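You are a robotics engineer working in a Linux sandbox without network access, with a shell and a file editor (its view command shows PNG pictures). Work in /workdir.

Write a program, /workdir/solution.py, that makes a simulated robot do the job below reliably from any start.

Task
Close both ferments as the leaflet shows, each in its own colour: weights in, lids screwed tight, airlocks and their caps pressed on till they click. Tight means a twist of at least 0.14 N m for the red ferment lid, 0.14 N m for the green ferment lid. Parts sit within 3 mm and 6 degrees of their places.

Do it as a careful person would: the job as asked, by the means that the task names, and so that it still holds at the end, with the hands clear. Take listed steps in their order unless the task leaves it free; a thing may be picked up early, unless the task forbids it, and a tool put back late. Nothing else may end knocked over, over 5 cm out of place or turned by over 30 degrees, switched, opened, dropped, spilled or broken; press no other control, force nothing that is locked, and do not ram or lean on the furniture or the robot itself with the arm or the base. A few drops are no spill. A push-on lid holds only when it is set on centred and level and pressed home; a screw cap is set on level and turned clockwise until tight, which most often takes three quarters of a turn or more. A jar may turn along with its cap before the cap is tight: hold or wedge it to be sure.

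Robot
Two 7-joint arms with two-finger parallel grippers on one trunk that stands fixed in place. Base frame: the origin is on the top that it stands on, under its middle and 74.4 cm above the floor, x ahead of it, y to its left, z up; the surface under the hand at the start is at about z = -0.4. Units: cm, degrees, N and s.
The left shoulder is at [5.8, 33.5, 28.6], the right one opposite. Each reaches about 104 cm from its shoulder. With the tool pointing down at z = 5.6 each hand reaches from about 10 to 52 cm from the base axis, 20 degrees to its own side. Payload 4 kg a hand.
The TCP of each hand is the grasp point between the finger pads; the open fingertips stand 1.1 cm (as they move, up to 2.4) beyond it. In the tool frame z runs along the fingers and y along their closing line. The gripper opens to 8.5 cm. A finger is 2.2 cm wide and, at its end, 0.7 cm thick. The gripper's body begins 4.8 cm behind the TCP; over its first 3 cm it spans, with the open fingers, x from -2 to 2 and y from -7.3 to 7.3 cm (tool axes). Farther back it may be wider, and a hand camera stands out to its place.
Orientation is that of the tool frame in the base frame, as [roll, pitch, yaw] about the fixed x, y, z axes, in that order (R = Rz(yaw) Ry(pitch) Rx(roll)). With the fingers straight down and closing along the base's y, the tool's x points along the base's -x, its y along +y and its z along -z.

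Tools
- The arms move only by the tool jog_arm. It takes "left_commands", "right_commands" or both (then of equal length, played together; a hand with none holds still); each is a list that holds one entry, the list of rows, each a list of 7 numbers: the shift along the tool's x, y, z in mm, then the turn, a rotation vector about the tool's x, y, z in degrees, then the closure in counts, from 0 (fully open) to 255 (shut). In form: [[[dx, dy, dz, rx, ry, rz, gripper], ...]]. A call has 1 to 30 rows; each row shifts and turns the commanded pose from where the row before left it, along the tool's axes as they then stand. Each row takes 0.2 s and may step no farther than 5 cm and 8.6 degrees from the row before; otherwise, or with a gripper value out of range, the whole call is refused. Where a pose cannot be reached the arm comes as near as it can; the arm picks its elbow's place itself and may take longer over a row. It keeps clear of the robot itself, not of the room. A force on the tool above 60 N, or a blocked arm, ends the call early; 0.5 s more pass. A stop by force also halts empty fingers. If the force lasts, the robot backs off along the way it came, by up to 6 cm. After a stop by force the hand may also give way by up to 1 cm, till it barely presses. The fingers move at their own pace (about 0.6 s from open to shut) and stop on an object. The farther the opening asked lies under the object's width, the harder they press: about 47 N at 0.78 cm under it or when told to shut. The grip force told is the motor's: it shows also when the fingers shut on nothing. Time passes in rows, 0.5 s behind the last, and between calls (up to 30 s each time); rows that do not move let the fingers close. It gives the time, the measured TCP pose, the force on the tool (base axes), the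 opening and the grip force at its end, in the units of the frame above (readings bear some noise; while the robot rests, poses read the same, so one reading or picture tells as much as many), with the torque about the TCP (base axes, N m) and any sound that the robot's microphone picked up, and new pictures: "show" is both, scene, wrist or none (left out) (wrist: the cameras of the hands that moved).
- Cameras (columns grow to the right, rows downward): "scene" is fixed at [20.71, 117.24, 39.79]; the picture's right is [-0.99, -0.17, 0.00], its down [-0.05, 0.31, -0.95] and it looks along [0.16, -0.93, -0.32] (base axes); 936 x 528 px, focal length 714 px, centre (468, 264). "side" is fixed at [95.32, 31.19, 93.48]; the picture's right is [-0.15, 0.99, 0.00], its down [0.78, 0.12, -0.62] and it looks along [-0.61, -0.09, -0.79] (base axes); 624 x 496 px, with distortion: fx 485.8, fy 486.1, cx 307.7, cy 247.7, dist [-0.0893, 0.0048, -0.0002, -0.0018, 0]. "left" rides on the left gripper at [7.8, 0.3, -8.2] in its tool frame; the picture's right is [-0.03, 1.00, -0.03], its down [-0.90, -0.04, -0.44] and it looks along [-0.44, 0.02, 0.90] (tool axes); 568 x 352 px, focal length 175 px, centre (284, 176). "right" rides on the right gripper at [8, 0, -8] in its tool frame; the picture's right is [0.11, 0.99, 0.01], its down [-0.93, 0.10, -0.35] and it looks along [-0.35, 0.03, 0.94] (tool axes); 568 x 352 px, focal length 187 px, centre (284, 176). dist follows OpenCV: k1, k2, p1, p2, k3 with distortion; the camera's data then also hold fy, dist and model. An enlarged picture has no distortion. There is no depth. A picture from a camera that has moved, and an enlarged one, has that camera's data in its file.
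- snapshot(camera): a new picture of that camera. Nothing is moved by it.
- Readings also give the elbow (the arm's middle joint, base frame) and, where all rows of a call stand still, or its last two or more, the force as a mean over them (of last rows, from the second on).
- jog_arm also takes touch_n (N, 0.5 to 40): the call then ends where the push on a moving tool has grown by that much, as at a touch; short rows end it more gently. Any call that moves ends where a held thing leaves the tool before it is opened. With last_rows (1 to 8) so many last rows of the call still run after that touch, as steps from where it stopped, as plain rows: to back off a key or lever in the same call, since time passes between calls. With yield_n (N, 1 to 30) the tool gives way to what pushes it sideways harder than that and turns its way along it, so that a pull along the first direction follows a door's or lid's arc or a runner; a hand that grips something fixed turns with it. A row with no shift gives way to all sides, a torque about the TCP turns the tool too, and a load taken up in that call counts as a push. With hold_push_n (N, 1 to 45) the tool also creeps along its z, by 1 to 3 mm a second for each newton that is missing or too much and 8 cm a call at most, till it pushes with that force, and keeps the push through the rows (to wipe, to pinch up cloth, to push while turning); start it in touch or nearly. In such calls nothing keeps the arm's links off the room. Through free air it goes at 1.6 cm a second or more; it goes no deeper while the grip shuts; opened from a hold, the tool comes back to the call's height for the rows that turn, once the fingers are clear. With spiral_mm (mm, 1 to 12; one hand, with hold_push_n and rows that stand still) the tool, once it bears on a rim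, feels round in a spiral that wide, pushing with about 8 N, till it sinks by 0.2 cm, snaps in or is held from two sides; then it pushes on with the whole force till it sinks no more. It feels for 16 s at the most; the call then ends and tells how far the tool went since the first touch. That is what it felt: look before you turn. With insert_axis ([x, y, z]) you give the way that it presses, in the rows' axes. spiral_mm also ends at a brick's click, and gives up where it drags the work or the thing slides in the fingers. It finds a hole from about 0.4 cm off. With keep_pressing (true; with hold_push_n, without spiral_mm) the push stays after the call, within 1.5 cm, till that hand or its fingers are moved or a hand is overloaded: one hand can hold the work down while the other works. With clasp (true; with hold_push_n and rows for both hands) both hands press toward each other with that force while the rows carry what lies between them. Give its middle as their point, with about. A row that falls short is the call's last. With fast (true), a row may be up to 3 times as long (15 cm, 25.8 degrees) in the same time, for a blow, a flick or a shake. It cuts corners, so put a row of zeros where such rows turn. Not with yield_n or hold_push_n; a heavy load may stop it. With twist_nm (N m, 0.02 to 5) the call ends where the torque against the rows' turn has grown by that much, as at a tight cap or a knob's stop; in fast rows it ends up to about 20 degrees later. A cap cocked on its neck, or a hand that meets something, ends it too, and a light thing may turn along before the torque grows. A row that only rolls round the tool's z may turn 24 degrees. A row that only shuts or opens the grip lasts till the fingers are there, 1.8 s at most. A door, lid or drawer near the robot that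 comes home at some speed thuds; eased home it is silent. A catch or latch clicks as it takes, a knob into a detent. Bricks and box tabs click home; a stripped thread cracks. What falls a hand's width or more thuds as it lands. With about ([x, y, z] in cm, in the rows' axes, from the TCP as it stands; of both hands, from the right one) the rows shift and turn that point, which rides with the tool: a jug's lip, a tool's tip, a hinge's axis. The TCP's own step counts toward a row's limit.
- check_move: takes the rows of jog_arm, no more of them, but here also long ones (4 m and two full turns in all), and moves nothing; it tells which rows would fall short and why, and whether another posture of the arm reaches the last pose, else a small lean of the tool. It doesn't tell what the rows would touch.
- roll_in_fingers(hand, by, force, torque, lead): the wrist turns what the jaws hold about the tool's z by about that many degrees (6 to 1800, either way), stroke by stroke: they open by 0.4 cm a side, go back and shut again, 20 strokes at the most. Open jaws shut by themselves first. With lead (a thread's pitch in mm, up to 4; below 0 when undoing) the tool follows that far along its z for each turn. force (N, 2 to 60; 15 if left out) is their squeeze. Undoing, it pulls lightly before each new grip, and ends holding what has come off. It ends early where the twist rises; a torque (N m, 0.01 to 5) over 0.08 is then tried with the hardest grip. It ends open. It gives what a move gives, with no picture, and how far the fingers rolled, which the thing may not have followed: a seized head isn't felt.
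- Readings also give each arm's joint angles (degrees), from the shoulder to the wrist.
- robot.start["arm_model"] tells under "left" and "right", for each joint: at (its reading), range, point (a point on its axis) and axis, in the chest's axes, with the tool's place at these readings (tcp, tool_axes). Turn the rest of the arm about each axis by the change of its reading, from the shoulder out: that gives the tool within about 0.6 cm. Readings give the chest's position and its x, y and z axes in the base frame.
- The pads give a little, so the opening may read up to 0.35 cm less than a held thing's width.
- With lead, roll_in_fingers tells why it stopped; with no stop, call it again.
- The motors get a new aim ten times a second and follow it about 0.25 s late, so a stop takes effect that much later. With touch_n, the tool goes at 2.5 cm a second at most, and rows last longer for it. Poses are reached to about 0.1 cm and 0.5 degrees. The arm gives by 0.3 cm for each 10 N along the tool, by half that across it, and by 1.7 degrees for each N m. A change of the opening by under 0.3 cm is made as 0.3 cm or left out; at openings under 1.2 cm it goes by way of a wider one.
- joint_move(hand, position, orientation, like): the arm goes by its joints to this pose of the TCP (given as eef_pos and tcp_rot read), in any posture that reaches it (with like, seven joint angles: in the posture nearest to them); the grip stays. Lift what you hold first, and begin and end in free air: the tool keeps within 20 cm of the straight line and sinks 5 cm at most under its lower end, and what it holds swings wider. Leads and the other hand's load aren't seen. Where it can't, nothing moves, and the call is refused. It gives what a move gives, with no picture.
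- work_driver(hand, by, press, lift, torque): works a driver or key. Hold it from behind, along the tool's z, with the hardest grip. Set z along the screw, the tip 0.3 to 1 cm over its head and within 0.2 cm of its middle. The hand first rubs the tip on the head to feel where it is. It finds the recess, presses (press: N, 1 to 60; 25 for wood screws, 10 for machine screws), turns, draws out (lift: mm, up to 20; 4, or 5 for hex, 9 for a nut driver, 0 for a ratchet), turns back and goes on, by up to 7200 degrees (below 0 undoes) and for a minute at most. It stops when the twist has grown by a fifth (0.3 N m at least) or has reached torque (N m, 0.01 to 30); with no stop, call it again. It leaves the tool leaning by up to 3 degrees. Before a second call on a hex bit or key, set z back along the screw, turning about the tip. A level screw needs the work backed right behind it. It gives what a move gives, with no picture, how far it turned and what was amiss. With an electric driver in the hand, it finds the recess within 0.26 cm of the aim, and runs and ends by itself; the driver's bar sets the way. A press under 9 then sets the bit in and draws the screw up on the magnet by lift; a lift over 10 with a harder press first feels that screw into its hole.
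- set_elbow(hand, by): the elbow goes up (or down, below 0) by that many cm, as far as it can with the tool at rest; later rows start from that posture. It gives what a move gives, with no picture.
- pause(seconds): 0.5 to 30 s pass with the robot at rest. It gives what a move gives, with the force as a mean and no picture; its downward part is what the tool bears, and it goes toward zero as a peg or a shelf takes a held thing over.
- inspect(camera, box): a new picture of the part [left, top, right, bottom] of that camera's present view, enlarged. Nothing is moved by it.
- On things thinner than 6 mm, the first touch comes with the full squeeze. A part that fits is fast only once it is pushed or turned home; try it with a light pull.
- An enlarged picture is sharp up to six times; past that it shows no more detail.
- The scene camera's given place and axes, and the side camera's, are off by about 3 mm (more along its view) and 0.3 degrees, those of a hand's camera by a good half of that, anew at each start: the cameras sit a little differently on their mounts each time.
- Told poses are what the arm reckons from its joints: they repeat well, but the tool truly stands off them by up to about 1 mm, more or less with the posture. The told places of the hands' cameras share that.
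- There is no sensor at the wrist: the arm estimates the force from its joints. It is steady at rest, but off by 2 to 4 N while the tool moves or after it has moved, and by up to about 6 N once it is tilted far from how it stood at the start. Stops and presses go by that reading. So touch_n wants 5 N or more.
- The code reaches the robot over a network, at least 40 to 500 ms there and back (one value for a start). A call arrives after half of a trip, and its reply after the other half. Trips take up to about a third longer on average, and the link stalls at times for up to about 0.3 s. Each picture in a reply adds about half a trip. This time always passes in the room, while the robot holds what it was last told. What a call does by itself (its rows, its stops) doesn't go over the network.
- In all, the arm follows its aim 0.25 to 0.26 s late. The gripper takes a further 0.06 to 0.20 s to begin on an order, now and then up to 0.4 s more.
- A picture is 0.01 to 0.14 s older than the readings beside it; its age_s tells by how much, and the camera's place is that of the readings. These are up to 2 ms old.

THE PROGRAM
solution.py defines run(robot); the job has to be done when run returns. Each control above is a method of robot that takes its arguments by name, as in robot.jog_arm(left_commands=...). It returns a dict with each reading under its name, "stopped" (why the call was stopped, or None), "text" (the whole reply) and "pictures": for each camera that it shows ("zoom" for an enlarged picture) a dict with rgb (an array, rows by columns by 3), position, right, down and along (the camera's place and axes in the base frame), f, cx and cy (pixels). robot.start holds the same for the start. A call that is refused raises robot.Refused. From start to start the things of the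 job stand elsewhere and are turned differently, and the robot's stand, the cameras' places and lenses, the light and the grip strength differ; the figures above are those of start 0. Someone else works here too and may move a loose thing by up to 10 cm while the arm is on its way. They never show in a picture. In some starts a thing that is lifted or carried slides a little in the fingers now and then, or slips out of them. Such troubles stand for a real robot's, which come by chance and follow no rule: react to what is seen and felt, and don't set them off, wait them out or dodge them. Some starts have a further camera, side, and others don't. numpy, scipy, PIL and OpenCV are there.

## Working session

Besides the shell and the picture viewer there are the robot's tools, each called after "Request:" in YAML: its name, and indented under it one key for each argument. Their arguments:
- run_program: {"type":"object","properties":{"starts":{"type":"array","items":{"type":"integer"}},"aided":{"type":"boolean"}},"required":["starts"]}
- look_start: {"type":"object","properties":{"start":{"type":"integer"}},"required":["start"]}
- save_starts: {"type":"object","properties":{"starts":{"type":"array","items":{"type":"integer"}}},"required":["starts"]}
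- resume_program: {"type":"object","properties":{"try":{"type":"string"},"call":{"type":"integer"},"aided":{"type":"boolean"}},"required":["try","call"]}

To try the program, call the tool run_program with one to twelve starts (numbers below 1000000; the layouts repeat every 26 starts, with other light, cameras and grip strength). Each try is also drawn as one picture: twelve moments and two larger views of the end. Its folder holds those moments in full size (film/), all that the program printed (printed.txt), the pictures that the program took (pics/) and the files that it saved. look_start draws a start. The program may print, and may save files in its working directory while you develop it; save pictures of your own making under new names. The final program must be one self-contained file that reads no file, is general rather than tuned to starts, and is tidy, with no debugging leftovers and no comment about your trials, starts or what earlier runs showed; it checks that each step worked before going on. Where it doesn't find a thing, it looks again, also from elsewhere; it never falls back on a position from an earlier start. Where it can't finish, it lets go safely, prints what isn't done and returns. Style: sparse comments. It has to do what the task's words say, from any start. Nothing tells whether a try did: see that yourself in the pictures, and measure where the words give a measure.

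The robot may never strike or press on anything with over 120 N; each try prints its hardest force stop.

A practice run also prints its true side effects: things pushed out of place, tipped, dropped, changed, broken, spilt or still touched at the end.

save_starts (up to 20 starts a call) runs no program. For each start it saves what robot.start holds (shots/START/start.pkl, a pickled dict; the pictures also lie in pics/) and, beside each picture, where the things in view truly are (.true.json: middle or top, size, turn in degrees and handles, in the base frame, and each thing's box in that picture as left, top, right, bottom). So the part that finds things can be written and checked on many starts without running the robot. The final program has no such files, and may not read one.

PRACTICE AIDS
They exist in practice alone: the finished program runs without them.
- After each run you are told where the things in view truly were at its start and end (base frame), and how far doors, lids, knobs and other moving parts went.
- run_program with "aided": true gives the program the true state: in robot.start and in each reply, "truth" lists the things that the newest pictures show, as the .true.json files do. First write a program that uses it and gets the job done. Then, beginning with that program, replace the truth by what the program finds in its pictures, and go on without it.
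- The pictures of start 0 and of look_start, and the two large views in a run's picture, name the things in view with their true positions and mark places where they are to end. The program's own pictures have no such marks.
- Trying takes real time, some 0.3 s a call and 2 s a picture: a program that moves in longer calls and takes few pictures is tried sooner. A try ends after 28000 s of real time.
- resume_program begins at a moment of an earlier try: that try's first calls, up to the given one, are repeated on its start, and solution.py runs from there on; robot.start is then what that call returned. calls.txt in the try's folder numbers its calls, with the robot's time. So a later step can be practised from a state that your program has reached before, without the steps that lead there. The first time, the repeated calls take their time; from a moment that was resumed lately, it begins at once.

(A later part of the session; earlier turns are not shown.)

```bash
cd /workdir && cat src/60_job.py
```

```text
# ---------------------------------------------------------------- the job

STATIONS = (((32, 53, 49), (34, 41, 0), 25), ((46, 28, 49), (35, 31, 0), 0), ((28, 7, 49), (32, 19, 0), 25))
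ASIDE = np.vstack([np.zeros(3), circle(4, 0, 8), circle(8.5, 1, 8), circle(10, 6, 8)])
OVER_SEAT = ((3.5, 15), (5, 22))
CARRIERS = {None: (RING, LEVEL), 'jar': (JAR_IN_RING, SIDEWAYS), 'lid': (SHAPES['lid'], LEVEL),
            'airlock': (SHAPES['airlock'], (1, 1, 1, 0.3, 0.3, 1))}
# Where the fingertips can bear on a part: the height of its top and the opening that meets it.
TOPS = {'lid': (1.6, 4.0), 'airlock': (8.5, 2.4), 'cap': (1.3, 1.6)}
SQUEEZE = 0.9
TIGHT = 0.14
THREAD, STROKE = 450, 250
TRIES = 6


class Job:
    def __init__(self, robot):
        self.robot, self.readings = robot, dict(robot.start)
        self.hands = [Hand(robot, self.readings, side) for side in ('left', 'right')]
        self.hands[0].other, self.hands[1].other = self.hands[::-1]
        self.world = World([hand.chain.shoulder for hand in self.hands])
        self.surveys, self.lost = 0, True

    # ------------------------------------------------------------ moving about

    def unwind(self, hand):
        """Rows let the shoulder wind up by degrees; set it back where there is room to."""
        joints = hand.read('joint angles')
        if abs(joints[2]) > 25:
            way = hand.chain.forward(np.linspace(joints, hand.posture, 7))
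            if self.world.gaps(way.place(hand.cloud), [hand.part]).min() > 1.5:
                hand.swing_to(hand.pose, hand.posture)

    def travel(self, hand, goal):
        chain = hand.chain
        postures = np.vstack([chain.nearest(goal, hand.posture), chain.easiest(goal)])
        posture = postures[np.argmin(chain.strain(postures) + [0, 1])]
        if chain.slack(posture) < 0:
            raise Setback(f'out of reach for the {hand.side} hand')
        path = route(self.world, hand, goal, posture)
        for first in range(0, len(path.p) - 1, 16):
            leg = path[first:first + 17]
            if stop := hand.follow(leg):
                raise Setback(f'the {hand.side} hand was stopped on its way: {stop}')
            if not hand.pose.near(leg[-1], 0.9, 1.5):
                hand.swing_to(goal, posture)
                break
            self.unwind(hand)

    def park(self, hand):
        place = np.array([18, 72, 40]) * hand.mirror
        rest = Pose(place, frame(-UP, place - hand.chain.shoulder))
        if not hand.pose.near(rest, 3, 12):
            self.travel(hand, rest)

    def ease(self, hand, goal, speed=1.5, touch=8):
        """Move gently toward the goal till something is touched; return how far it still is."""
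        way = unit(goal.p - hand.pose.p)
        for _ in range(4):
            before = hand.pose.p
            if not hand.line(goal, speed, touch_n=touch) or (hand.pose.p - before) @ way < 0.1:
                break
        return (goal.p - hand.pose.p) @ way

    # ------------------------------------------------------------ looking

    def survey(self):
        """Look over the whole bench, from a little elsewhere each time."""
        panoramas, triples = [], []
        elsewhere = min(self.surveys, 1) * 5 * direction(90, 137 * (self.surveys - 1))
        self.surveys += 1
        for hand in self.hands:
            if hand.pose.p[2] < 35:
                hand.line(Pose(at_height(hand.pose.p, 37), hand.pose.rot))
        for hand in self.hands:
            self.park(hand.other)
            hand.opening = OPEN
            for eye, aim, pitch in STATIONS:
                rot = frame(np.subtract(aim, eye) * hand.mirror, X) @ turn(Y, 10)
                eye = eye * hand.mirror + elsewhere
                self.travel(hand, Pose(eye - rot @ hand.mount.p, rot))
                if hand.correction is ORIGIN:
                    hand.calibrate()
                panoramas.append(hand.panorama())
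                rot = rot @ turn(Y, pitch)
                triples.append([])
                for shift in (0, -7 * X, 7 * Y * hand.mirror):
                    hand.line(Pose(eye + shift - rot @ hand.mount.p, rot))
                    triples[-1].append(hand.snapshot())
        self.world.read_furniture(panoramas)
        self.world.read_parts(panoramas)
        self.world.read_clutter(np.vstack([surface_points(triple, self.world.table) for triple in triples]))
        self.lost = False

    def onlooker(self, point, rings):
        """The hand that looks most easily at this point, open and with the other out of its way."""
        hand = min(self.hands, key=lambda hand: np.sort(effort(hand, overlooks(hand, point, rings)))[25])
        self.park(hand.other)
        hand.grip(OPEN)
        return hand

    def watch(self, hand, shape, pose, tools, count=2, margin=1.2, without=()):
        views = []
        for tool in vantages(self.world, hand, shape, pose, tools, count, [hand.part, *without]):
            self.travel(hand, tool)
            views.append(hand.look(shape, pose, margin))
        return views

    def hunt(self, part):
        """Search the surroundings of where the part was last, and failing that the whole bench."""
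        if part.pose:
            spot, rings = Pose(at_height(part.middle, self.world.table + THICK)), [(5, 39), (14, 39)]
            hand = self.onlooker(spot.p, rings)
            views = self.watch(hand, PATCH, spot, overlooks(hand, spot.p, rings), 3, without=self.world.parts.values())
            fit = self.world.seek(part, views, spot.p[:2, None] + [-17, 17])
            if fit and fit.match > part.shape.sure:
                part.pose, part.astray = fit.pose, False
                return
        self.survey()
        if not part.pose:
            raise Setback(f'the {part} is not in sight')

    def confirm(self, part, views):
        """Measure a loose part in close views; tell whether it is still there in the last of them."""
        shape = part.shape
        ways = [part.pose] if shape.bore or part.lies_either_way else [part.pose, flipped(shape, part.pose)]
        fits = [track(shape, way, views, 0.7, 10, starts=5) for way in ways]
        fit = max(fits, key=lambda fit: fit.match - 0.1 * (fit.pose.axis[2] < -0.2))
        fit = refine(shape, fit.pose, views, start=0.1)
        newest = refine(shape, fit.pose, views[-1:], FIXED, start=0.05)
        if min(fit.match, 1.3 * newest.match) < shape.sure or tint_of(shape, fit.pose, part.colour, views) < 0.15:
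            return False
        pose = fit.pose
        if shape.bore and not part.lies_either_way:
            mouth_up = pose if pose.axis[2] < 0 else flipped(shape, pose)
            pose = mouth_up if openness(shape, mouth_up, views) > 0.12 else flipped(shape, mouth_up)
        if angle(pose.axis, UP) < (1.5 if part.kind == 'airlock' else 7):
            pose = refine(shape, Pose(pose.at(shape.height / 2) - shape.height / 2 * UP), views, LEVEL, start=0.1).pose
        part.pose = pose
        return pose.p[2] - shape.underside(pose.axis) > self.world.table - 0.7

    def tell_ends(self, hand, part):
        """Look at both ends of a lying part, and turn its pose round if need be."""
        shape, ways, views = part.shape, [part.pose, flipped(part.shape, part.pose)], []
        for way in ways:
            tools = overlooks(hand, part.middle - (11 + shape.height / 2) * way.axis, [(2, 16), (5, 20)])
            views += self.watch(hand, shape, way, tools, 1, shape.height / 3 + 0.5, [part])
        if shape.bore:
            scores = [openness(shape, track(shape, way, [view], 0.5, 6).pose, [view]) for way, view in zip(ways, views)]
        else:
            scores = [track(shape, way, views, starts=5).match for way in ways]
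        part.pose = ways[np.argmax(scores)]

    def check_load(self, hand):
        shape = hand.part.shape
        fit = fit_held(shape, hand.pose, hand.held, hand.look(shape, hand.load, with_load=False))
        if fit.match < 0.85 * shape.sure:
            raise Setback(f'the {hand.part} has slid in the fingers')
        hand.held = hand.pose.inverse() @ fit.pose

    def check_carrier(self, hand, part, hover):
        """Measure what the part goes onto, with the arm that brings it."""
        world, carrier = self.world, self.world.carrier(part)
        shape, loose = CARRIERS[SEATS[part.kind][0]]
        pose = carrier.pose if carrier else world.ring(part.ferment)
        views = self.watch(hand, shape, pose, hover.shifted(ASIDE), without=world.stack(part.ferment))
        rough = track(shape, pose, views, 0.6, 0).pose.at(shape.height / 2) - pose.at(shape.height / 2)
        fit = refine(shape, pose.shifted(rough * loose[:3]), views, loose, start=0.12)
        if fit.match < shape.sure:
            raise Lost(f'the place for the {part} is not where it was')
        shift = fit.pose.p - pose.p
        for other in world.stack(part.ferment):
            other.pose = fit.pose if other is carrier else other.pose.shifted(shift)
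        if not carrier:
            world.stand = world.stand.shifted(shift)

    def is_seated(self, hand, part):
        shape, seat = part.shape, self.world.seat(part)
        hand.grip(OPEN)
        tools = overlooks(hand, seat.at(shape.height), OVER_SEAT)
        views = self.watch(hand, shape, seat, tools, without=[part, *self.world.stack(part.ferment)])
        fit = refine(shape, seat, views, SIDEWAYS)
        if fit.match < 0.75 * shape.sure or norm(fit.pose.p - seat.p) > 0.45:
            return False
        part.pose = fit.pose
        return True

    # ------------------------------------------------------------ taking and setting down

    def approach(self, part):
        """Get a hand over the part, looking closely, till plan and sight agree."""
        pick, views = choose_pick(self.world, self.hands, part), []
        hand = pick.hand
        self.park(hand.other)
        hand.opening = OPEN
        if part.lies_either_way:
            self.tell_ends(hand, part)
            pick = choose_pick(self.world, [hand], part)
        for count in (3 if part.kind == 'jar' else 2, 1, 1):
            views = views[-2:] + self.watch(hand, part.shape, part.pose, pick.hover.shifted(ASIDE), count, 1.5, [part])
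            if not self.confirm(part, views):
                part.false_places.append(part.middle)
                raise Setback(f'the {part} is not where it was')
            pick = choose_pick(self.world, [hand], part)
            if hand.pose.near(pick.hover, 12, 35):
                break
        self.travel(hand, pick.hover)
        return pick

    def take(self, part):
        pick = self.approach(part)
        hand, grasp, shape = pick.hand, pick.grasp, part.shape
        hand.opening = pick.opening
        above = pick.tool.advanced(-max(reach(pick.opening) - grasp.held.place(shape.cloud)[:, 2].min() + 0.8, 2))
        hand.trim(above)
        last = refine(shape, part.pose, [hand.look(shape, part.pose)], RESTING, Pose(part.middle), 0.1)
        if last.match < 0.6 * shape.sure:
            raise Setback(f'the {part} has moved')
        if self.ease(hand, pick.tool, 2.5) > 0.35:
            raise Setback(f'the fingers met something beside the {part}')
        hand.grip(grasp.width - SQUEEZE)
        if not -0.5 < hand.width - grasp.width < 0.3:
            raise Setback(f'the fingers did not close on the {part}')
        foot = (hand.pose.inverse() @ part.pose).p
        hand.part, hand.held = part, Pose(foot * [1, 0, 1], grasp.held.rot)
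        hand.line(hand.pose.shifted(5 * UP), 6)
        return pick

    def let_go(self, hand, slack=1.4, clear=3.0):
        """Open the fingers and draw them back clear of the part."""
        back = reach(hand.width) - hand.held.place(hand.part.shape.cloud)[:, 2].min()
        hand.release(hand.width + slack)
        hand.line(hand.pose.advanced(-back - clear), 6)

    def set_down(self, hand):
        part = hand.part
        with contextlib.suppress(Setback):
            self.check_load(hand)
        spots = free_spots(self.world, hand, part)
        _, tool, rest = resting_place(self.world, hand, part, hand.held, hand.width, spots)
        if tool is None:
            raise Setback(f'no room to set the {part} down')
        self.travel(hand, tool.shifted(5 * UP))
        if self.ease(hand, tool.shifted(0.7 * UP), 2.5) < 0.3:
            self.ease(hand, tool.shifted(-0.5 * UP), 1, 6)
        self.let_go(hand, 2.4)
        part.pose = rest

    # ------------------------------------------------------------ fitting

    def line_up(self, hand):
        """Bring the held part just over its seat; return the tool's pose with the part let in."""
        world, part = self.world, hand.part
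        goal = goal_of(world, part, hand.held, hand.width)
        _, tool = fitting(world, hand, part, hand.held, hand.width)
        rise = part.entry - (goal.p - world.seat(part).p) @ goal.axis
        self.check_carrier(hand, part, tool.shifted((rise + 4) * UP))
        for gap in (2.5, 0.7):
            goal = goal_of(world, part, hand.held, hand.width)
            tool = Pose(goal.p, swing(hand.load.axis, goal.axis) @ hand.load.rot) @ hand.held.inverse()
            if gap > 1:
                hand.line(tool.shifted((rise + gap) * goal.axis), 8)
                self.check_load(hand)
        hand.trim(tool.shifted((rise + gap) * goal.axis))
        return tool

    def shortfall(self, hand):
        seat = self.world.seat(hand.part)
        return (hand.load.p - seat.p) @ seat.axis

    def lower_in(self, hand, tool):
        part = hand.part
        over = 0 if part.kind == 'bell' else 0.1
        if self.ease(hand, tool.shifted(-over * UP), 1.2) > over + 0.35:
            return False
        if part.kind != 'jar':
            hand.trim(Pose(at_height(tool.p, hand.pose.p[2] + over), tool.rot))
        self.let_go(hand, 0.55 if part.kind == 'weight' else 1.4)
        if not self.is_seated(hand, part):
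            raise Setback(f'the {part} does not sit in its place')
        return True

    def bear_on(self, hand, part):
        """Set the fingertips on top of a part; return how far it stands above its seat."""
        top, opening = TOPS[part.kind]
        tool = Pose(self.world.seat(part).at(top + reach(opening)), frame(-UP, hand.pose.rot[:, 0] + 0.01 * X))
        hand.grip(opening)
        if not hand.pose.near(tool, 6, 10):
            tool = tool.spun(YAWS[effort(hand, tool.spun(YAWS)).argmin()])
            self.travel(hand, tool.advanced(-3))
        hand.trim(tool.advanced(-1))
        self.ease(hand, tool.advanced(0.6), 1)
        return hand.pose.p[2] - tool.p[2]

    def lift_off(self, hand):
        clear = hand.pose.advanced(-4.5)
        if hand.line(clear, 8):
            hand.line(clear, 8)

    def wind(self, hand, lid, degrees):
        """Turn the lid clockwise by its rim, stroke by stroke, pressing it on its thread."""
        grasp, seat = GRASPS['lid'][0], self.world.seat(lid)
        first = [np.clip(hand.room, 1, min(degrees, STROKE))] if hand.part else []
        count = int(np.ceil((degrees - sum(first)) / STROKE))
        for stroke in first + [(degrees - sum(first)) / count for _ in range(count)]:
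            if not hand.part:
                hand.grip(grasp.width + 1.4)
                hand.wind_back(stroke + 20)
                self.unwind(hand)
                foot = at_height(seat.p, max(lid.pose.p[2], seat.p[2]))
                hand.trim(Pose(foot + grasp.held.p[2] * UP, frame(-UP, hand.pose.rot[:, 0])))
                hand.grip(grasp.width - SQUEEZE)
                hand.part, hand.held = lid, grasp.held
            axis = Pose(hand.load.p)
            turns = axis.spun(-np.linspace(0, stroke, int(stroke / 8) + 2)) @ axis.inverse()
            hand.follow(turns @ hand.pose, hold_push_n=13)
            self.let_go(hand, clear=2.5)

    def tighten(self, hand, lid):
        """Wedge the jar in its ring by bearing on the lid while turning it; return the twist and its height."""
        def twist(**options):
            hand.jog([[0, 0, 0, 0, 0, 3]] * 4, **options)
            return hand.read('moment')[2]

        hand.wind_back(190)
        self.unwind(hand)
        idle = np.mean([twist() for _ in range(4)])
        height, torques = self.bear_on(hand, lid), [0]
        for _ in range(10):
            torque = twist(hold_push_n=35, keep_pressing=True) - idle
            if hand.read('contact_force')[2] > 25:
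                torques.append(torque)
            if len(torques) > 4 and np.mean(torques[-3:]) > 1.8 * TIGHT:
                break
        self.lift_off(hand)
        return np.mean(torques[-3:]), height

    def screw_on(self, hand, tool):
        lid = hand.part
        self.ease(hand, tool, 0.8)
        if self.shortfall(hand) > lid.entry - 0.3:
            return False
        for degrees, margin, leeway in ((THREAD + 15, 1.5, 0.3), (STROKE, 1.25, 0.4), (THREAD, 1, 0.55)):
            with contextlib.suppress(Setback):
                self.wind(hand, lid, degrees)
                torque, height = self.tighten(hand, lid)
                if torque > margin * TIGHT and height < leeway:
                    return True
        lid.tries = TRIES
        raise Setback(f'the {lid} does not come tight')

    def press_on(self, hand, tool):
        part, hand.clicked = hand.part, False
        self.ease(hand, tool, 0.8)
        if self.shortfall(hand) > part.entry - 0.25 and not hand.clicked:
            return False
        way = (-self.world.seat(part).axis @ hand.pose.rot).tolist()
        for force in (15, 24):
            if not hand.clicked:
                hand.jog(np.zeros((6, 6)), hold_push_n=force, insert_axis=way)
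        self.let_go(hand)
        if not hand.clicked:
            self.bear_on(hand, part)
            for force in (32, 45, 45):
                if not hand.clicked:
                    hand.jog(np.zeros((8, 6)), hold_push_n=force)
            self.lift_off(hand)
        if not hand.clicked:
            raise Setback(f'the {part} does not click')
        return True

    def fit(self, part):
        for _ in range(4):
            pick = self.take(part)
            if pick.rest is None:
                break
            self.set_down(pick.hand)
        else:
            raise Setback(f'the {part} does not come to lie so that it can be fitted')
        hand = pick.hand
        join = {'lid': self.screw_on, 'airlock': self.press_on, 'cap': self.press_on}.get(part.kind, self.lower_in)
        for _ in range(3):
            if join(hand, self.line_up(hand)):
                return
            hand.line(hand.pose.shifted((part.entry + 2) * UP), 5)
        raise Setback(f'the {part} does not go in')

    # ------------------------------------------------------------ the whole

    def free(self, hand):
        """Put down whatever the hand holds, and get it clear."""
        if hand.part:
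            with contextlib.suppress(Setback, self.robot.Refused):
                self.set_down(hand)
        if hand.part:
            with contextlib.suppress(Dropped):
                self.ease(hand, hand.pose.shifted((self.world.table - hand.pose.p[2]) * UP), 2)
            hand.release(hand.width + 1.4)
        if hand.pose.p[2] < self.world.table + 26:
            hand.grip(hand.width + 0.6)
            hand.line(hand.pose.advanced(-5), 8)

    def fell_in(self, part):
        """Whether a part that only has to lie in its place has got there by itself."""
        seat = self.world.seat(part)
        if part.kind in TOPS or not part.pose or norm((part.middle - seat.p)[:2]) > 2:
            return False
        return self.is_seated(self.onlooker(seat.at(part.shape.height), OVER_SEAT), part)

    def attempt(self, part):
        after_survey = self.lost
        try:
            if self.lost:
                self.survey()
            if not self.fell_in(part):
                if part.astray:
                    self.hunt(part)
                self.fit(part)
            part.pose, part.fitted = self.world.seat(part), True
        except (Setback, self.robot.Refused) as setback:
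            print(f'Setback: {setback}.')
            part.tries, part.astray = part.tries + 1, True
            for hand in self.hands:
                self.free(hand)
            if isinstance(setback, Lost):
                self.lost = True
                if after_survey and part.kind == 'weight':
                    self.world.carrier(part).fitted = False

    def next_part(self):
        undone = [part for part in self.world.parts.values() if not part.fitted]
        given_up = {part.ferment for part in undone if part.tries >= TRIES}
        return next((part for part in undone if part.ferment not in given_up), None)

    def review(self, cap):
        """See that a finished ferment still stands with its cap on."""
        with contextlib.suppress(Setback, self.robot.Refused):
            cap.fitted = cap.fitted and self.is_seated(self.onlooker(cap.middle, OVER_SEAT), cap)

    def run(self):
        while part := self.next_part():
            self.attempt(part)
        for colour in COLOURS:
            self.review(self.world.parts[colour, 'cap'])
        for hand in self.hands:
            with contextlib.suppress(Setback, self.robot.Refused):
                self.park(hand)
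        undone = [str(part) for part in self.world.parts.values() if not part.fitted]
        print(f"Not done: {', '.join(undone)}." if undone else 'Both ferments are closed.')


def run(robot):
    Job(robot).run()
```

```bash
cd /workdir && cat src/00_head.py src/10_chain.py src/15_shapes.py src/20_view.py
```

```text
"""Close two small ferments: jars into the stand, then weights, lids, airlocks, bells and caps.

Every part is a body of revolution, found by fitting its outline in the hand cameras.
Lengths are in cm and angles in degrees. A part's pose is its foot (the middle of its
underside) and its axis (which points up once it is fitted).
"""
import contextlib
import functools
import itertools
import re
from dataclasses import dataclass, field

import cv2
import numpy as np
from scipy import ndimage
from scipy.spatial.transform import Rotation

X, Y, UP = np.eye(3)


class Setback(Exception):
    """A step did not work; it may be tried again after a new look."""


class Dropped(Setback):
    """The held part has left the fingers."""


class Lost(Setback):
    """The stand, or what is on it, is not where it was."""


def norm(v):
    return np.linalg.norm(v, axis=-1)


def unit(v):
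    v = np.asarray(v, float)
    return v / np.maximum(norm(v), 1e-9)[..., None]


def dot(a, b):
    return np.einsum('...i,...i->...', a, b)


def angle(a, b):
    return np.degrees(np.arccos(np.clip(dot(unit(a), unit(b)), -1, 1)))


def turn(axis, degrees):
    return Rotation.from_rotvec(unit(axis) * np.radians(degrees)[..., None]).as_matrix()


def direction(tilt, azimuth):
    """Unit vectors that lean by tilt from the vertical toward azimuth."""
    t, a = np.broadcast_arrays(np.radians(tilt), np.radians(azimuth))
    return np.stack([np.sin(t) * np.cos(a), np.sin(t) * np.sin(a), np.cos(t)], -1)


def bearing(v):
    return np.degrees(np.arctan2(v[..., 1], v[..., 0]))


def wrap(degrees):
    return (degrees + 180) % 360 - 180


def frame(z, x):
    """Axes (as columns) with this z, and with x as near to the given one as can be."""
    z = unit(z)
    y = unit(np.cross(z, x))
    return np.stack(np.broadcast_arrays(np.cross(y, z), y, z), -1)


def any_frame(z):
    return frame(z, X if abs(z[2]) > 0.7 else UP)


def swing(a, b):
    """The least rotation that takes direction a to b."""
    return turn(np.cross(a, b), angle(a, b))


def at_height(point, z):
    return np.array([point[0], point[1], z])


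def grid(*axes):
    return np.stack(np.meshgrid(*axes, indexing='ij'), -1).reshape(-1, len(axes)).astype(float)


def circle(radius, height=0.0, count=16):
    return radius * direction(90, np.arange(count) * 360 / count) + height * UP


@dataclass
class Pose:
    """A place and axes (as columns); both may carry leading batch dimensions."""
    p: np.ndarray
    rot: np.ndarray = field(default_factory=lambda: np.eye(3))

    def __post_init__(self):
        batch = np.broadcast_shapes(self.p.shape[:-1], self.rot.shape[:-2])
        self.p, self.rot = np.broadcast_to(self.p, batch + (3,)), np.broadcast_to(self.rot, batch + (3, 3))

    @property
    def axis(self):
        return self.rot[..., 2]

    @property
    def flat(self):
        return Pose(self.p.reshape(-1, 3), self.rot.reshape(-1, 3, 3))

    def at(self, height):
        return self.p + height * self.axis

    def shifted(self, by):
        return Pose(self.p + by, self.rot)

    def advanced(self, by):
        return Pose(self.at(by), self.rot)

    def spun(self, degrees):
        return Pose(self.p, self.rot @ turn(UP, degrees))

    def place(self, points):
        return self.p[..., None, :] + points @ self.rot.swapaxes(-1, -2)

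    def inverse(self):
        rot = self.rot.swapaxes(-1, -2)
        return Pose(-dot(rot, self.p[..., None, :]), rot)

    def near(self, other, distance, degrees):
        spin = Rotation.from_matrix(self.rot.T @ other.rot).magnitude()
        return norm(self.p - other.p) < distance and np.degrees(spin) < degrees

    def __matmul__(self, other):
        return Pose(self.p + dot(self.rot, other.p[..., None, :]), self.rot @ other.rot)

    def __getitem__(self, index):
        return Pose(self.p[index], self.rot[index])


ORIGIN = Pose(np.zeros(3))
DOWN = frame(-UP, X)
# ---------------------------------------------------------------- arm and gripper geometry

class Chain:
    """Kinematics of one arm. Postures are planned with the elbow straight up."""

    def __init__(self, model, chest, chest_axes):
        axes = np.array(chest_axes)
        self.limits = np.array(model['range'])
        self.points = np.array(model['point']) @ axes + chest
        self.axes = unit(np.array(model['axis']) @ axes)
        self.tcp = np.array(model['tcp']) @ axes + chest
        self.rot = (np.array(model['tool_axes']) @ axes).T
        upright = self._forward(-np.array([model['at']]))
        self.points, self.axes, self.tcp, self.rot = (item[0] for item in upright)
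        self.signs = np.sign(self.axes.sum(1))
        self.shoulder = at_height(self.points[0], self.points[1, 2])
        self.upper, self.fore = np.diff(self.points[[1, 3, 5], 2])
        self.offset = self.points[5, 1] - self.points[0, 1]
        self.wrist = self.rot.T @ (self.points[5] - self.tcp)

    def _forward(self, q):
        rot, shift = np.tile(np.eye(3), (len(q), 1, 1)), np.zeros((len(q), 3))
        points, axes = [], []
        for point, axis, degrees in zip(self.points, self.axes, q.T):
            points.append(rot @ point + shift)
            axes.append(rot @ axis)
            rot = rot @ turn(axis, degrees)
            shift = points[-1] - rot @ point
        return np.stack(points, 1), np.stack(axes, 1), rot @ self.tcp + shift, rot @ self.rot

    def forward(self, q):
        return Pose(*self._forward(q)[2:])

    def spine(self, q):
        """Points along the middle of the arm, from the shoulder to the TCP."""
        points, _, tcp, _ = self._forward(q)
        knots = [points[:, 1], points[:, 3], points[:, 5], tcp]
        return np.concatenate([np.linspace(a, b, 8, axis=1) for a, b in itertools.pairwise(knots)], 1)

    def solve(self, poses):
        """Both wrist solutions for each pose, shaped (n, 2, 7)."""
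        p, rot = poses.flat.p, poses.flat.rot
        wrist = p + rot @ self.wrist - self.shoulder
        out = np.sqrt(np.maximum(norm(wrist[:, :2]) ** 2 - self.offset ** 2, 1))
        azimuth = bearing(wrist) - np.degrees(np.arctan2(self.offset, out))
        span = out ** 2 + wrist[:, 2] ** 2 - self.upper ** 2 - self.fore ** 2
        elbow = np.arccos(np.clip(span / (2 * self.upper * self.fore), -1, 1))
        inner = np.arctan2(self.fore * np.sin(elbow), self.upper + self.fore * np.cos(elbow))
        lean, elbow = np.degrees(np.arctan2(out, wrist[:, 2]) - inner), np.degrees(elbow)
        rest = (turn(UP, azimuth) @ turn(Y, lean + elbow)).swapaxes(1, 2) @ rot @ self.rot.T
        roll, bend = bearing(rest[:, :, 2]), angle(rest[:, :, 2], UP)
        spin = bearing(rest[:, 2] * [-1, 1, 1])
        q = np.stack([azimuth, lean, 0 * lean, elbow, roll, bend, spin], -1)
        flipped = q * [1, 1, 1, 1, 1, -1, 1] + [0, 0, 0, 0, 180, 0, 180]
        return wrap(np.stack([q, flipped], 1) * self.signs)

    def nearest(self, poses, like):
        """The postures that continue from `like`; they may lie beyond the joints' ends."""
        like = np.atleast_2d(like)[:, None]
        change = wrap(self.solve(poses) - like)
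        best = np.abs(change).sum(-1).argmin(1)
        return (like + change)[np.arange(len(best)), best]

    def easiest(self, poses):
        both = self.solve(poses)
        return both[np.arange(len(both)), self.strain(both).argmin(1)]

    def slack(self, q):
        """Degrees left to the nearest end of a joint; a stretched elbow counts as an end."""
        low = self.limits[:, 0] + [0, 0, 0, 18, 0, 0, 0]
        return np.minimum(q - low, self.limits[:, 1] - q).min(-1)

    def strain(self, q):
        """How awkward the postures are; infinite where they can't be taken."""
        slack = self.slack(q)
        cost = (q[..., 6] / 170) ** 4 + (q[..., 4] / 110) ** 2 + np.maximum(0, 1 - slack / 12) ** 2
        cost = cost + 0.6 * np.maximum(0, 1 - np.abs(q[..., 5]) / 20) + 0.3 * (q[..., 5] < 0)
        return np.where(slack > 2, cost, np.inf)


OPEN = 8.5


def reach(width):
    """How far the fingertips stand beyond the TCP at this opening."""
    return np.sqrt(5.715 ** 2 - (width / 2 - 0.6) ** 2) - 3.315


def tool_blocks(width):
    """The gripper and wrist as convex clouds of points in the tool frame, the two pads first."""
    inner, tip = width / 2, reach(width)
    pad = np.vstack([grid([-1.1, 0, 1.1], [inner, inner + 0.72], tip - np.array([0.35, 1.2, 2.4, 3.7])),
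                     grid([-0.8, 0, 0.8], [inner, inner + 0.72], [tip])])
    back = grid([-0.75, 0.75], [inner + 0.7, inner + 1.35], tip - np.array([0.7, 2.0, 3.7]))
    knuckle = np.vstack([grid([-1.9, 0, 1.9], [inner + 0.1, inner + 1.4], [tip - 3.9, tip - 5.2]),
                         grid([-1.4, 1.4], [inner + 3.2], [tip - 4.6, tip - 5.8])])
    link = np.vstack([knuckle[-4:], grid([-1.4, 1.4], [6.3 + 0.15 * inner], [-6.2 - 0.6 * inner, -9]),
                      grid([-1.9, 1.9], [inner + 0.1], [tip - 4.6]), grid([-1.9, 1.9], [1.0], [-8])])
    blocks = [block * [1, side, 1] for block in (pad, back, knuckle, link) for side in (1, -1)]
    blocks.append(np.vstack([grid([-1.7, 0, 1.7], [-2, 0, 2], [-4.8]), grid([-1.7, 1.7], [-4.2, 4.2], [-8])]))
    blocks.append(np.vstack([circle(4.0, z, 10) for z in (-10, -13, -19, -23)]))
    blocks.append(np.vstack([circle(5.0, z, 10) for z in (-27, -31, -35)]))
    blocks.append(grid([6.4, 9.9], [-1.9, 1.9], [-8.0, -11.5]))
    blocks.append(grid([-5.8], [-1.9, 1.9], [-8.1, -11.9]))
    blocks.append(circle(8.2, -14.5, 14))
    return blocks
# ---------------------------------------------------------------- the parts' shapes

class Round:
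    """A body of revolution.

    body, core (which shows the colour) and opaque are cylinders (radius, low, high);
    rings (radius, height) are the circles that show as edges; sure is the share of its outline
    that has to be found for it to count as seen. A cup, whose ends have the same outline, has a bore.
    """

    def __init__(self, body, rings=((1, 0),), core=None, opaque=None, sure=0.55, bore=None):
        self.body, self.core, self.sure, self.bore = np.array(body), core or body[0], sure, bore
        self.flip = self.core[1] + self.core[2]
        self.opaque = np.array(opaque or body) + [-0.1, 0.1, -0.15]
        self.radius, self.height = self.body[:, 0].max(), self.body[:, 2].max()
        circles = [circle(r, h, int(12 + 8 * r)) for r, h in rings]
        self.ring_points = np.vstack(circles)
        self.ring_steps = np.vstack([np.cross(UP, c) * 2 * np.pi / len(c) for c in circles])
        walls = []
        for r, low, high in body:
            heights, step = np.linspace(low, high, int(2 + 1.3 * (high - low)), endpoint=False, retstep=True)
            walls += [(r, side, h + step / 2, step) for h in heights for side in (1, -1)]
        self.walls = np.array(walls)
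        self.cloud = np.vstack([circle(r, h, 12) for r, low, high in body
                                for h in np.linspace(low, high, int(2 + (high - low) / 2))])
        r, low, high = self.core
        self.inside = np.vstack([circle(0.7 * r, low + share * (high - low), 5) for share in (0.1, 0.5, 0.9)])

    def hides(self, points, eye, cylinders=None):
        """Whether the body lies between these points and the eye, all in its own frame."""
        ray = eye - points + 1e-6
        hidden = False
        for r, low, high in self.opaque if cylinders is None else cylinders:
            a, b = (low - points[..., 2]) / ray[..., 2], (high - points[..., 2]) / ray[..., 2]
            first, last = np.maximum(np.minimum(a, b), 0), np.minimum(np.maximum(a, b), 1)
            t = np.clip(-dot(points[..., :2], ray[..., :2]) / dot(ray[..., :2], ray[..., :2]), first, last)
            hidden = hidden | (last > first) & (norm(points[..., :2] + t[..., None] * ray[..., :2]) < r)
        return hidden

    def outline(self, pose, eye):
        """Points on the edges, the step along the edge at each, and which of them face the eye."""
        facing = Pose(pose.p, frame(pose.axis, eye - pose.p))
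        eye = facing.inverse().place(eye[None])
        r, side, h, step = self.walls.T
        cos = np.minimum(r / eye[..., 0], 1)
        wall = np.stack(np.broadcast_arrays(r * cos, side * r * np.sqrt(1 - cos ** 2), h), -1)
        rings = np.broadcast_to(self.ring_points, wall.shape[:-2] + self.ring_points.shape)
        points = np.concatenate([rings, wall], -2)
        steps = np.vstack([self.ring_steps, np.outer(step, UP)])
        return facing.place(points), steps @ facing.rot.swapaxes(-1, -2), ~self.hides(points, eye)

    def distance(self, points):
        """Signed distance of points in the body's frame."""
        radial, nearest = norm(points[..., :2]), np.inf
        for r, low, high in self.body:
            out, over = radial - r, np.abs(points[..., 2] - (low + high) / 2) - (high - low) / 2
            gap = np.hypot(np.maximum(out, 0), np.maximum(over, 0)) + np.minimum(np.maximum(out, over), 0)
            nearest = np.minimum(nearest, gap)
        return nearest

    def underside(self, axis):
        """How far the lowest point lies below the foot."""
        rise = axis[..., 2, None]
        r, low, high = self.body.T
        return (r * np.sqrt(np.maximum(1 - rise ** 2, 0)) - np.minimum(low * rise, high * rise)).max(-1)


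class Wire:
    """Straight edges, each given by its two ends."""

    def __init__(self, lines, spacing=1.0):
        lines = [np.linspace(a, b, 2 + int(norm(np.subtract(b, a)) / spacing)) for a, b in lines]
        self.steps = np.vstack([np.diff(line, axis=0) for line in lines])
        self.points = np.vstack([line[1:] for line in lines]) - self.steps / 2

    def outline(self, pose, eye):
        return pose.place(self.points), self.steps @ pose.rot.swapaxes(-1, -2), np.ones(len(self.points), bool)


class Slab(Wire):
    """A flat block with sockets (x, y, shape) standing on it."""

    def __init__(self, length, width, sockets):
        self.half = np.array([length, width, THICK]) / 2
        self.sockets = [(Pose(np.array([x, y, THICK])), shape) for x, y, shape in sockets]
        corners = np.array([[1, 1, 2], [-1, 1, 2], [-1, -1, 2], [1, -1, 2], [1, 1, 2]])
        self.cloud = corners * self.half
        self.inside = grid([-0.8, -0.3, 0.3, 0.8], [-0.8, 0, 0.8], [2]) * self.half
        super().__init__(itertools.pairwise(corners * (self.half - 0.04)))

    def outline(self, pose, eye):
        pieces = [super().outline(pose, eye)] + [shape.outline(pose @ place, eye) for place, shape in self.sockets]
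        return tuple(np.concatenate(column) for column in zip(*pieces))

    def distance(self, points):
        out = np.abs(points - self.half * UP) - self.half
        nearest = norm(np.maximum(out, 0)) + np.minimum(out.max(-1), 0)
        for place, shape in self.sockets:
            nearest = np.minimum(nearest, shape.distance(points - place.p))
        return nearest


PADS = Wire([np.multiply(line, [1, side, 1]) for side in (1, -1) for line in (
    [(-1.108, 4.307, -2.0), (-1.108, 4.307, 0.3)], [(-0.5, 4.307, 1.224), (0.5, 4.307, 1.224)],
    [(0.97, 4.45, 1.075), (0.97, 4.85, 1.075)], [(1.1, 4.979, -0.2), (1.1, 4.979, 0.5)])], 0.1)
THICK = 1.2
RING = Round([(4.1, 0, 2.1)], [(4.08, 2.1), (3.3, 2.1), (4.1, 0)])
HOLDER = Round([(1.1, 0, 1.2)], [(1.1, 1.2), (0.55, 1.2), (1.1, 0)])
STAND = Slab(22.4, 11, [(-5.6, 0.4, RING), (5.6, 0.4, RING)])
RING_MIDDLE = np.array([[0, 0.4, 0]])
LABEL = grid(np.linspace(-2.9, 2.9, 20), [-5.6, -5.2, -4.8], [0])
BOARD = Slab(25, 18, [(-0.54, 4.7, HOLDER)])
JAR_IN_RING = Round([(4.1, 0, 2.1), (3.0, 2.1, 9.5), (2.64, 10.0, 11.5)],
                    [(4.08, 2.1), (4.1, 0), (2.64, 11.5), (2.38, 11.5), (2.7, 7.84)],
                    opaque=[(4.1, 0, 2.1), (3.0, 0, 7.8)], sure=0.35)
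PATCH = Round([(12, 0, 3)], [(3, 0), (9, 0)])
SHAPES = {
    'jar': Round([(3.0, 0.5, 9.5), (2.64, 10.0, 11.5), (2.7, 0, 7.8)],
                 [(2.64, 11.5), (2.38, 11.5), (2.7, 7.84), (1.67, 7.58), (1.67, 0.35), (2.33, 0.35)],
                 core=(2.2, 1, 7.2), opaque=[(2.6, 1, 6.7), (1.67, 0.35, 7.6)], sure=0.35),
    'weight': Round([(2.15, 0, 1.2), (0.69, 1.2, 2.8)],
                    [(2.12, 1.07), (2.09, 0.13), (0.68, 2.69), (0.69, 1.28)]),
    'lid': Round([(3.05, 0, 1.6), (0.9, 1.6, 2.0)],
                 [(3.03, 1.58), (3.05, 0), (2.75, 0), (0.9, 1.97), (0.9, 1.6)]),
    'airlock': Round([(0.45, 0, 2.9), (1.6, 2.9, 8.5)],
                     [(1.6, 8.5), (1.43, 8.5), (1.6, 2.9), (1.62, 5.0), (1.62, 5.6), (0.73, 1.3), (0.3, 0)],
                     core=(1.6, 2.9, 8.5), sure=0.45),
    'bell': Round([(1.05, 0, 3.8)], [(1.04, 3.76), (1.05, 0.01), (0.88, 0)], bore=0.9),
    'cap': Round([(1.91, 0, 1.3)], [(1.85, 1.27), (1.92, 0.97), (1.92, 0), (1.66, 0)], bore=1.65),
}
# ---------------------------------------------------------------- pictures

def blur(image, sigma):
    return cv2.GaussianBlur(image, (0, 0), sigma)


def sample(image, pixels):
    """Interpolate the image at (column, row) pairs; zero outside it."""
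    flat = np.asarray(pixels, np.float32).reshape(-1, 2)
    rows = np.zeros((len(flat) // 1024 + 1, 1024, 2), np.float32)
    rows.reshape(-1, 2)[:len(flat)] = flat
    values = cv2.remap(image, rows, None, cv2.INTER_LINEAR)
    return values.reshape(-1, *image.shape[2:])[:len(flat)].reshape(pixels.shape[:-1] + image.shape[2:])


def ramp(value, low, high):
    return np.clip((value - low) / (high - low), 0, 1)


def camera_of(picture):
    axes = np.transpose([picture['right'], picture['down'], picture['along']])
    return Pose(np.array(picture['position']), Rotation.from_matrix(axes).as_matrix())


class View:
    """A picture with its camera."""

    def __init__(self, picture, correction=ORIGIN):
        self.rgb = np.asarray(picture['rgb'], np.float32)
        self.camera = camera_of(picture) @ correction
        self.eye, self.axes = self.camera.p, self.camera.rot.T
        self.f = picture['f']
        self.centre = np.array([picture['cx'], picture['cy']]) - 0.5
        self.clear = np.pad(np.ones(np.array(self.rgb.shape[:2]) - 6, np.uint8), 3)
        self._maps = {}

    def project(self, points):
        local = (points - self.eye) @ self.axes.T
        return self.f * local[..., :2] / np.maximum(local[..., 2:], 0.5) + self.centre

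    def scale(self, point):
        """Pixels to the cm at that point."""
        return self.f / np.maximum((point - self.eye) @ self.axes[2], 0.5)

    def shows(self, points):
        return sample(self.clear, self.project(points)) > 0

    def hide(self, cloud):
        hull = cv2.convexHull(self.project(cloud).astype(np.int32))
        cv2.fillConvexPoly(self.clear, hull, 0)
        cv2.polylines(self.clear, [hull], True, 0, int(4 + self.f / 60))

    def trace(self, shape, pose):
        """The shape's outline: its points, their pixels, normals and visible lengths in cm."""
        points, steps, facing = shape.outline(pose, self.eye)
        pixels = self.project(points)
        along = (self.project(points + 0.01 * steps) - pixels) * 100
        return points, pixels, unit(along[..., ::-1] * [1, -1]), facing * norm(along) / self.scale(points)

    def tensor(self):
        smooth = blur(self.rgb, 0.8)
        gx, gy = (cv2.Sobel(smooth, -1, i, 1 - i, scale=1 / 8) for i in (1, 0))
        xx, yy = dot(gx, gx), dot(gy, gy)
        return np.dstack([xx - yy, 2 * dot(gx, gy), xx + yy])

    def grain(self):
        return float(np.median(self.tensor[::4, ::4, 2]))

    def edges(self, spread):
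        """Edge direction as (cos, sin) of the doubled angle, fading where there is no edge, and the mask."""
        spread = 1.4 ** round(np.log(max(spread, 0.7)) / np.log(1.4))
        if spread not in self._maps:
            tensor = blur(self.tensor, spread)
            tensor /= tensor[..., 2:] + 2 * self.grain + 8 / spread
            tensor[..., 2] = 1
            self._maps[spread] = tensor * self.clear[..., None]
        return self._maps[spread]

    def hues(self):
        """For each pixel, how much redder than wood it is, and how blue."""
        r, g, b = cv2.split(np.log(blur(self.rgb, 1.5) + 10))
        blue = b - (r + g) / 2
        return np.dstack([r - g + 0.35 * blue - 0.05, blue])

    def tint(self, colour):
        """How much each pixel looks red, green or pale."""
        if colour not in self._maps:
            hue, blue = cv2.split(self.hues)
            if colour == 'red':
                likeness = ramp(hue, 0.1, 0.35)
            elif colour == 'green':
                likeness = ramp(-hue, 0.17, 0.35) * ramp(-blue, 0, 0.12)
            else:
                wood = np.median(blue[::4, ::4][hue[::4, ::4] > -0.1])
                likeness = ramp(blue, min(wood + 0.03, -0.2), -0.05) * ramp(np.abs(hue + 0.1), 0.3, 0.2)
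            self._maps[colour] = np.float32(likeness)
        return self._maps[colour]


def stitch(tiles):
    """Join overlapping enlargements of one view, evening out their exposure."""
    centres = np.array([[tile['cx'], tile['cy']] for tile in tiles])
    centre = centres.max(0)
    rows, columns = tiles[0]['rgb'].shape[:2]
    size = tuple((np.ptp(centres, axis=0) + [columns, rows]).astype(int))
    feather = np.float32(np.outer(np.bartlett(rows) + 1e-3, np.bartlett(columns) + 1e-3))
    total, weight = np.zeros((*size[::-1], 3), np.float32), np.zeros(size[::-1], np.float32)
    for tile, shift in zip(tiles, centre - centres):
        move = np.c_[np.eye(2), shift]
        rgb = cv2.warpAffine(np.float32(tile['rgb']), move, size, flags=cv2.INTER_CUBIC,
                             borderMode=cv2.BORDER_REPLICATE)
        share = cv2.warpAffine(feather, move, size)
        both = (share > 0) & (weight > 0)
        if both.any():
            rgb *= (total[both] / weight[both, None]).mean(0) / np.maximum(rgb[both].mean(0), 1)
        total += rgb * share[..., None]
        weight += share
    rgb = np.maximum(total, 0) / np.maximum(weight, 1e-9)[..., None]
    return dict(tiles[-1], rgb=rgb, cx=centre[0], cy=centre[1])
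```

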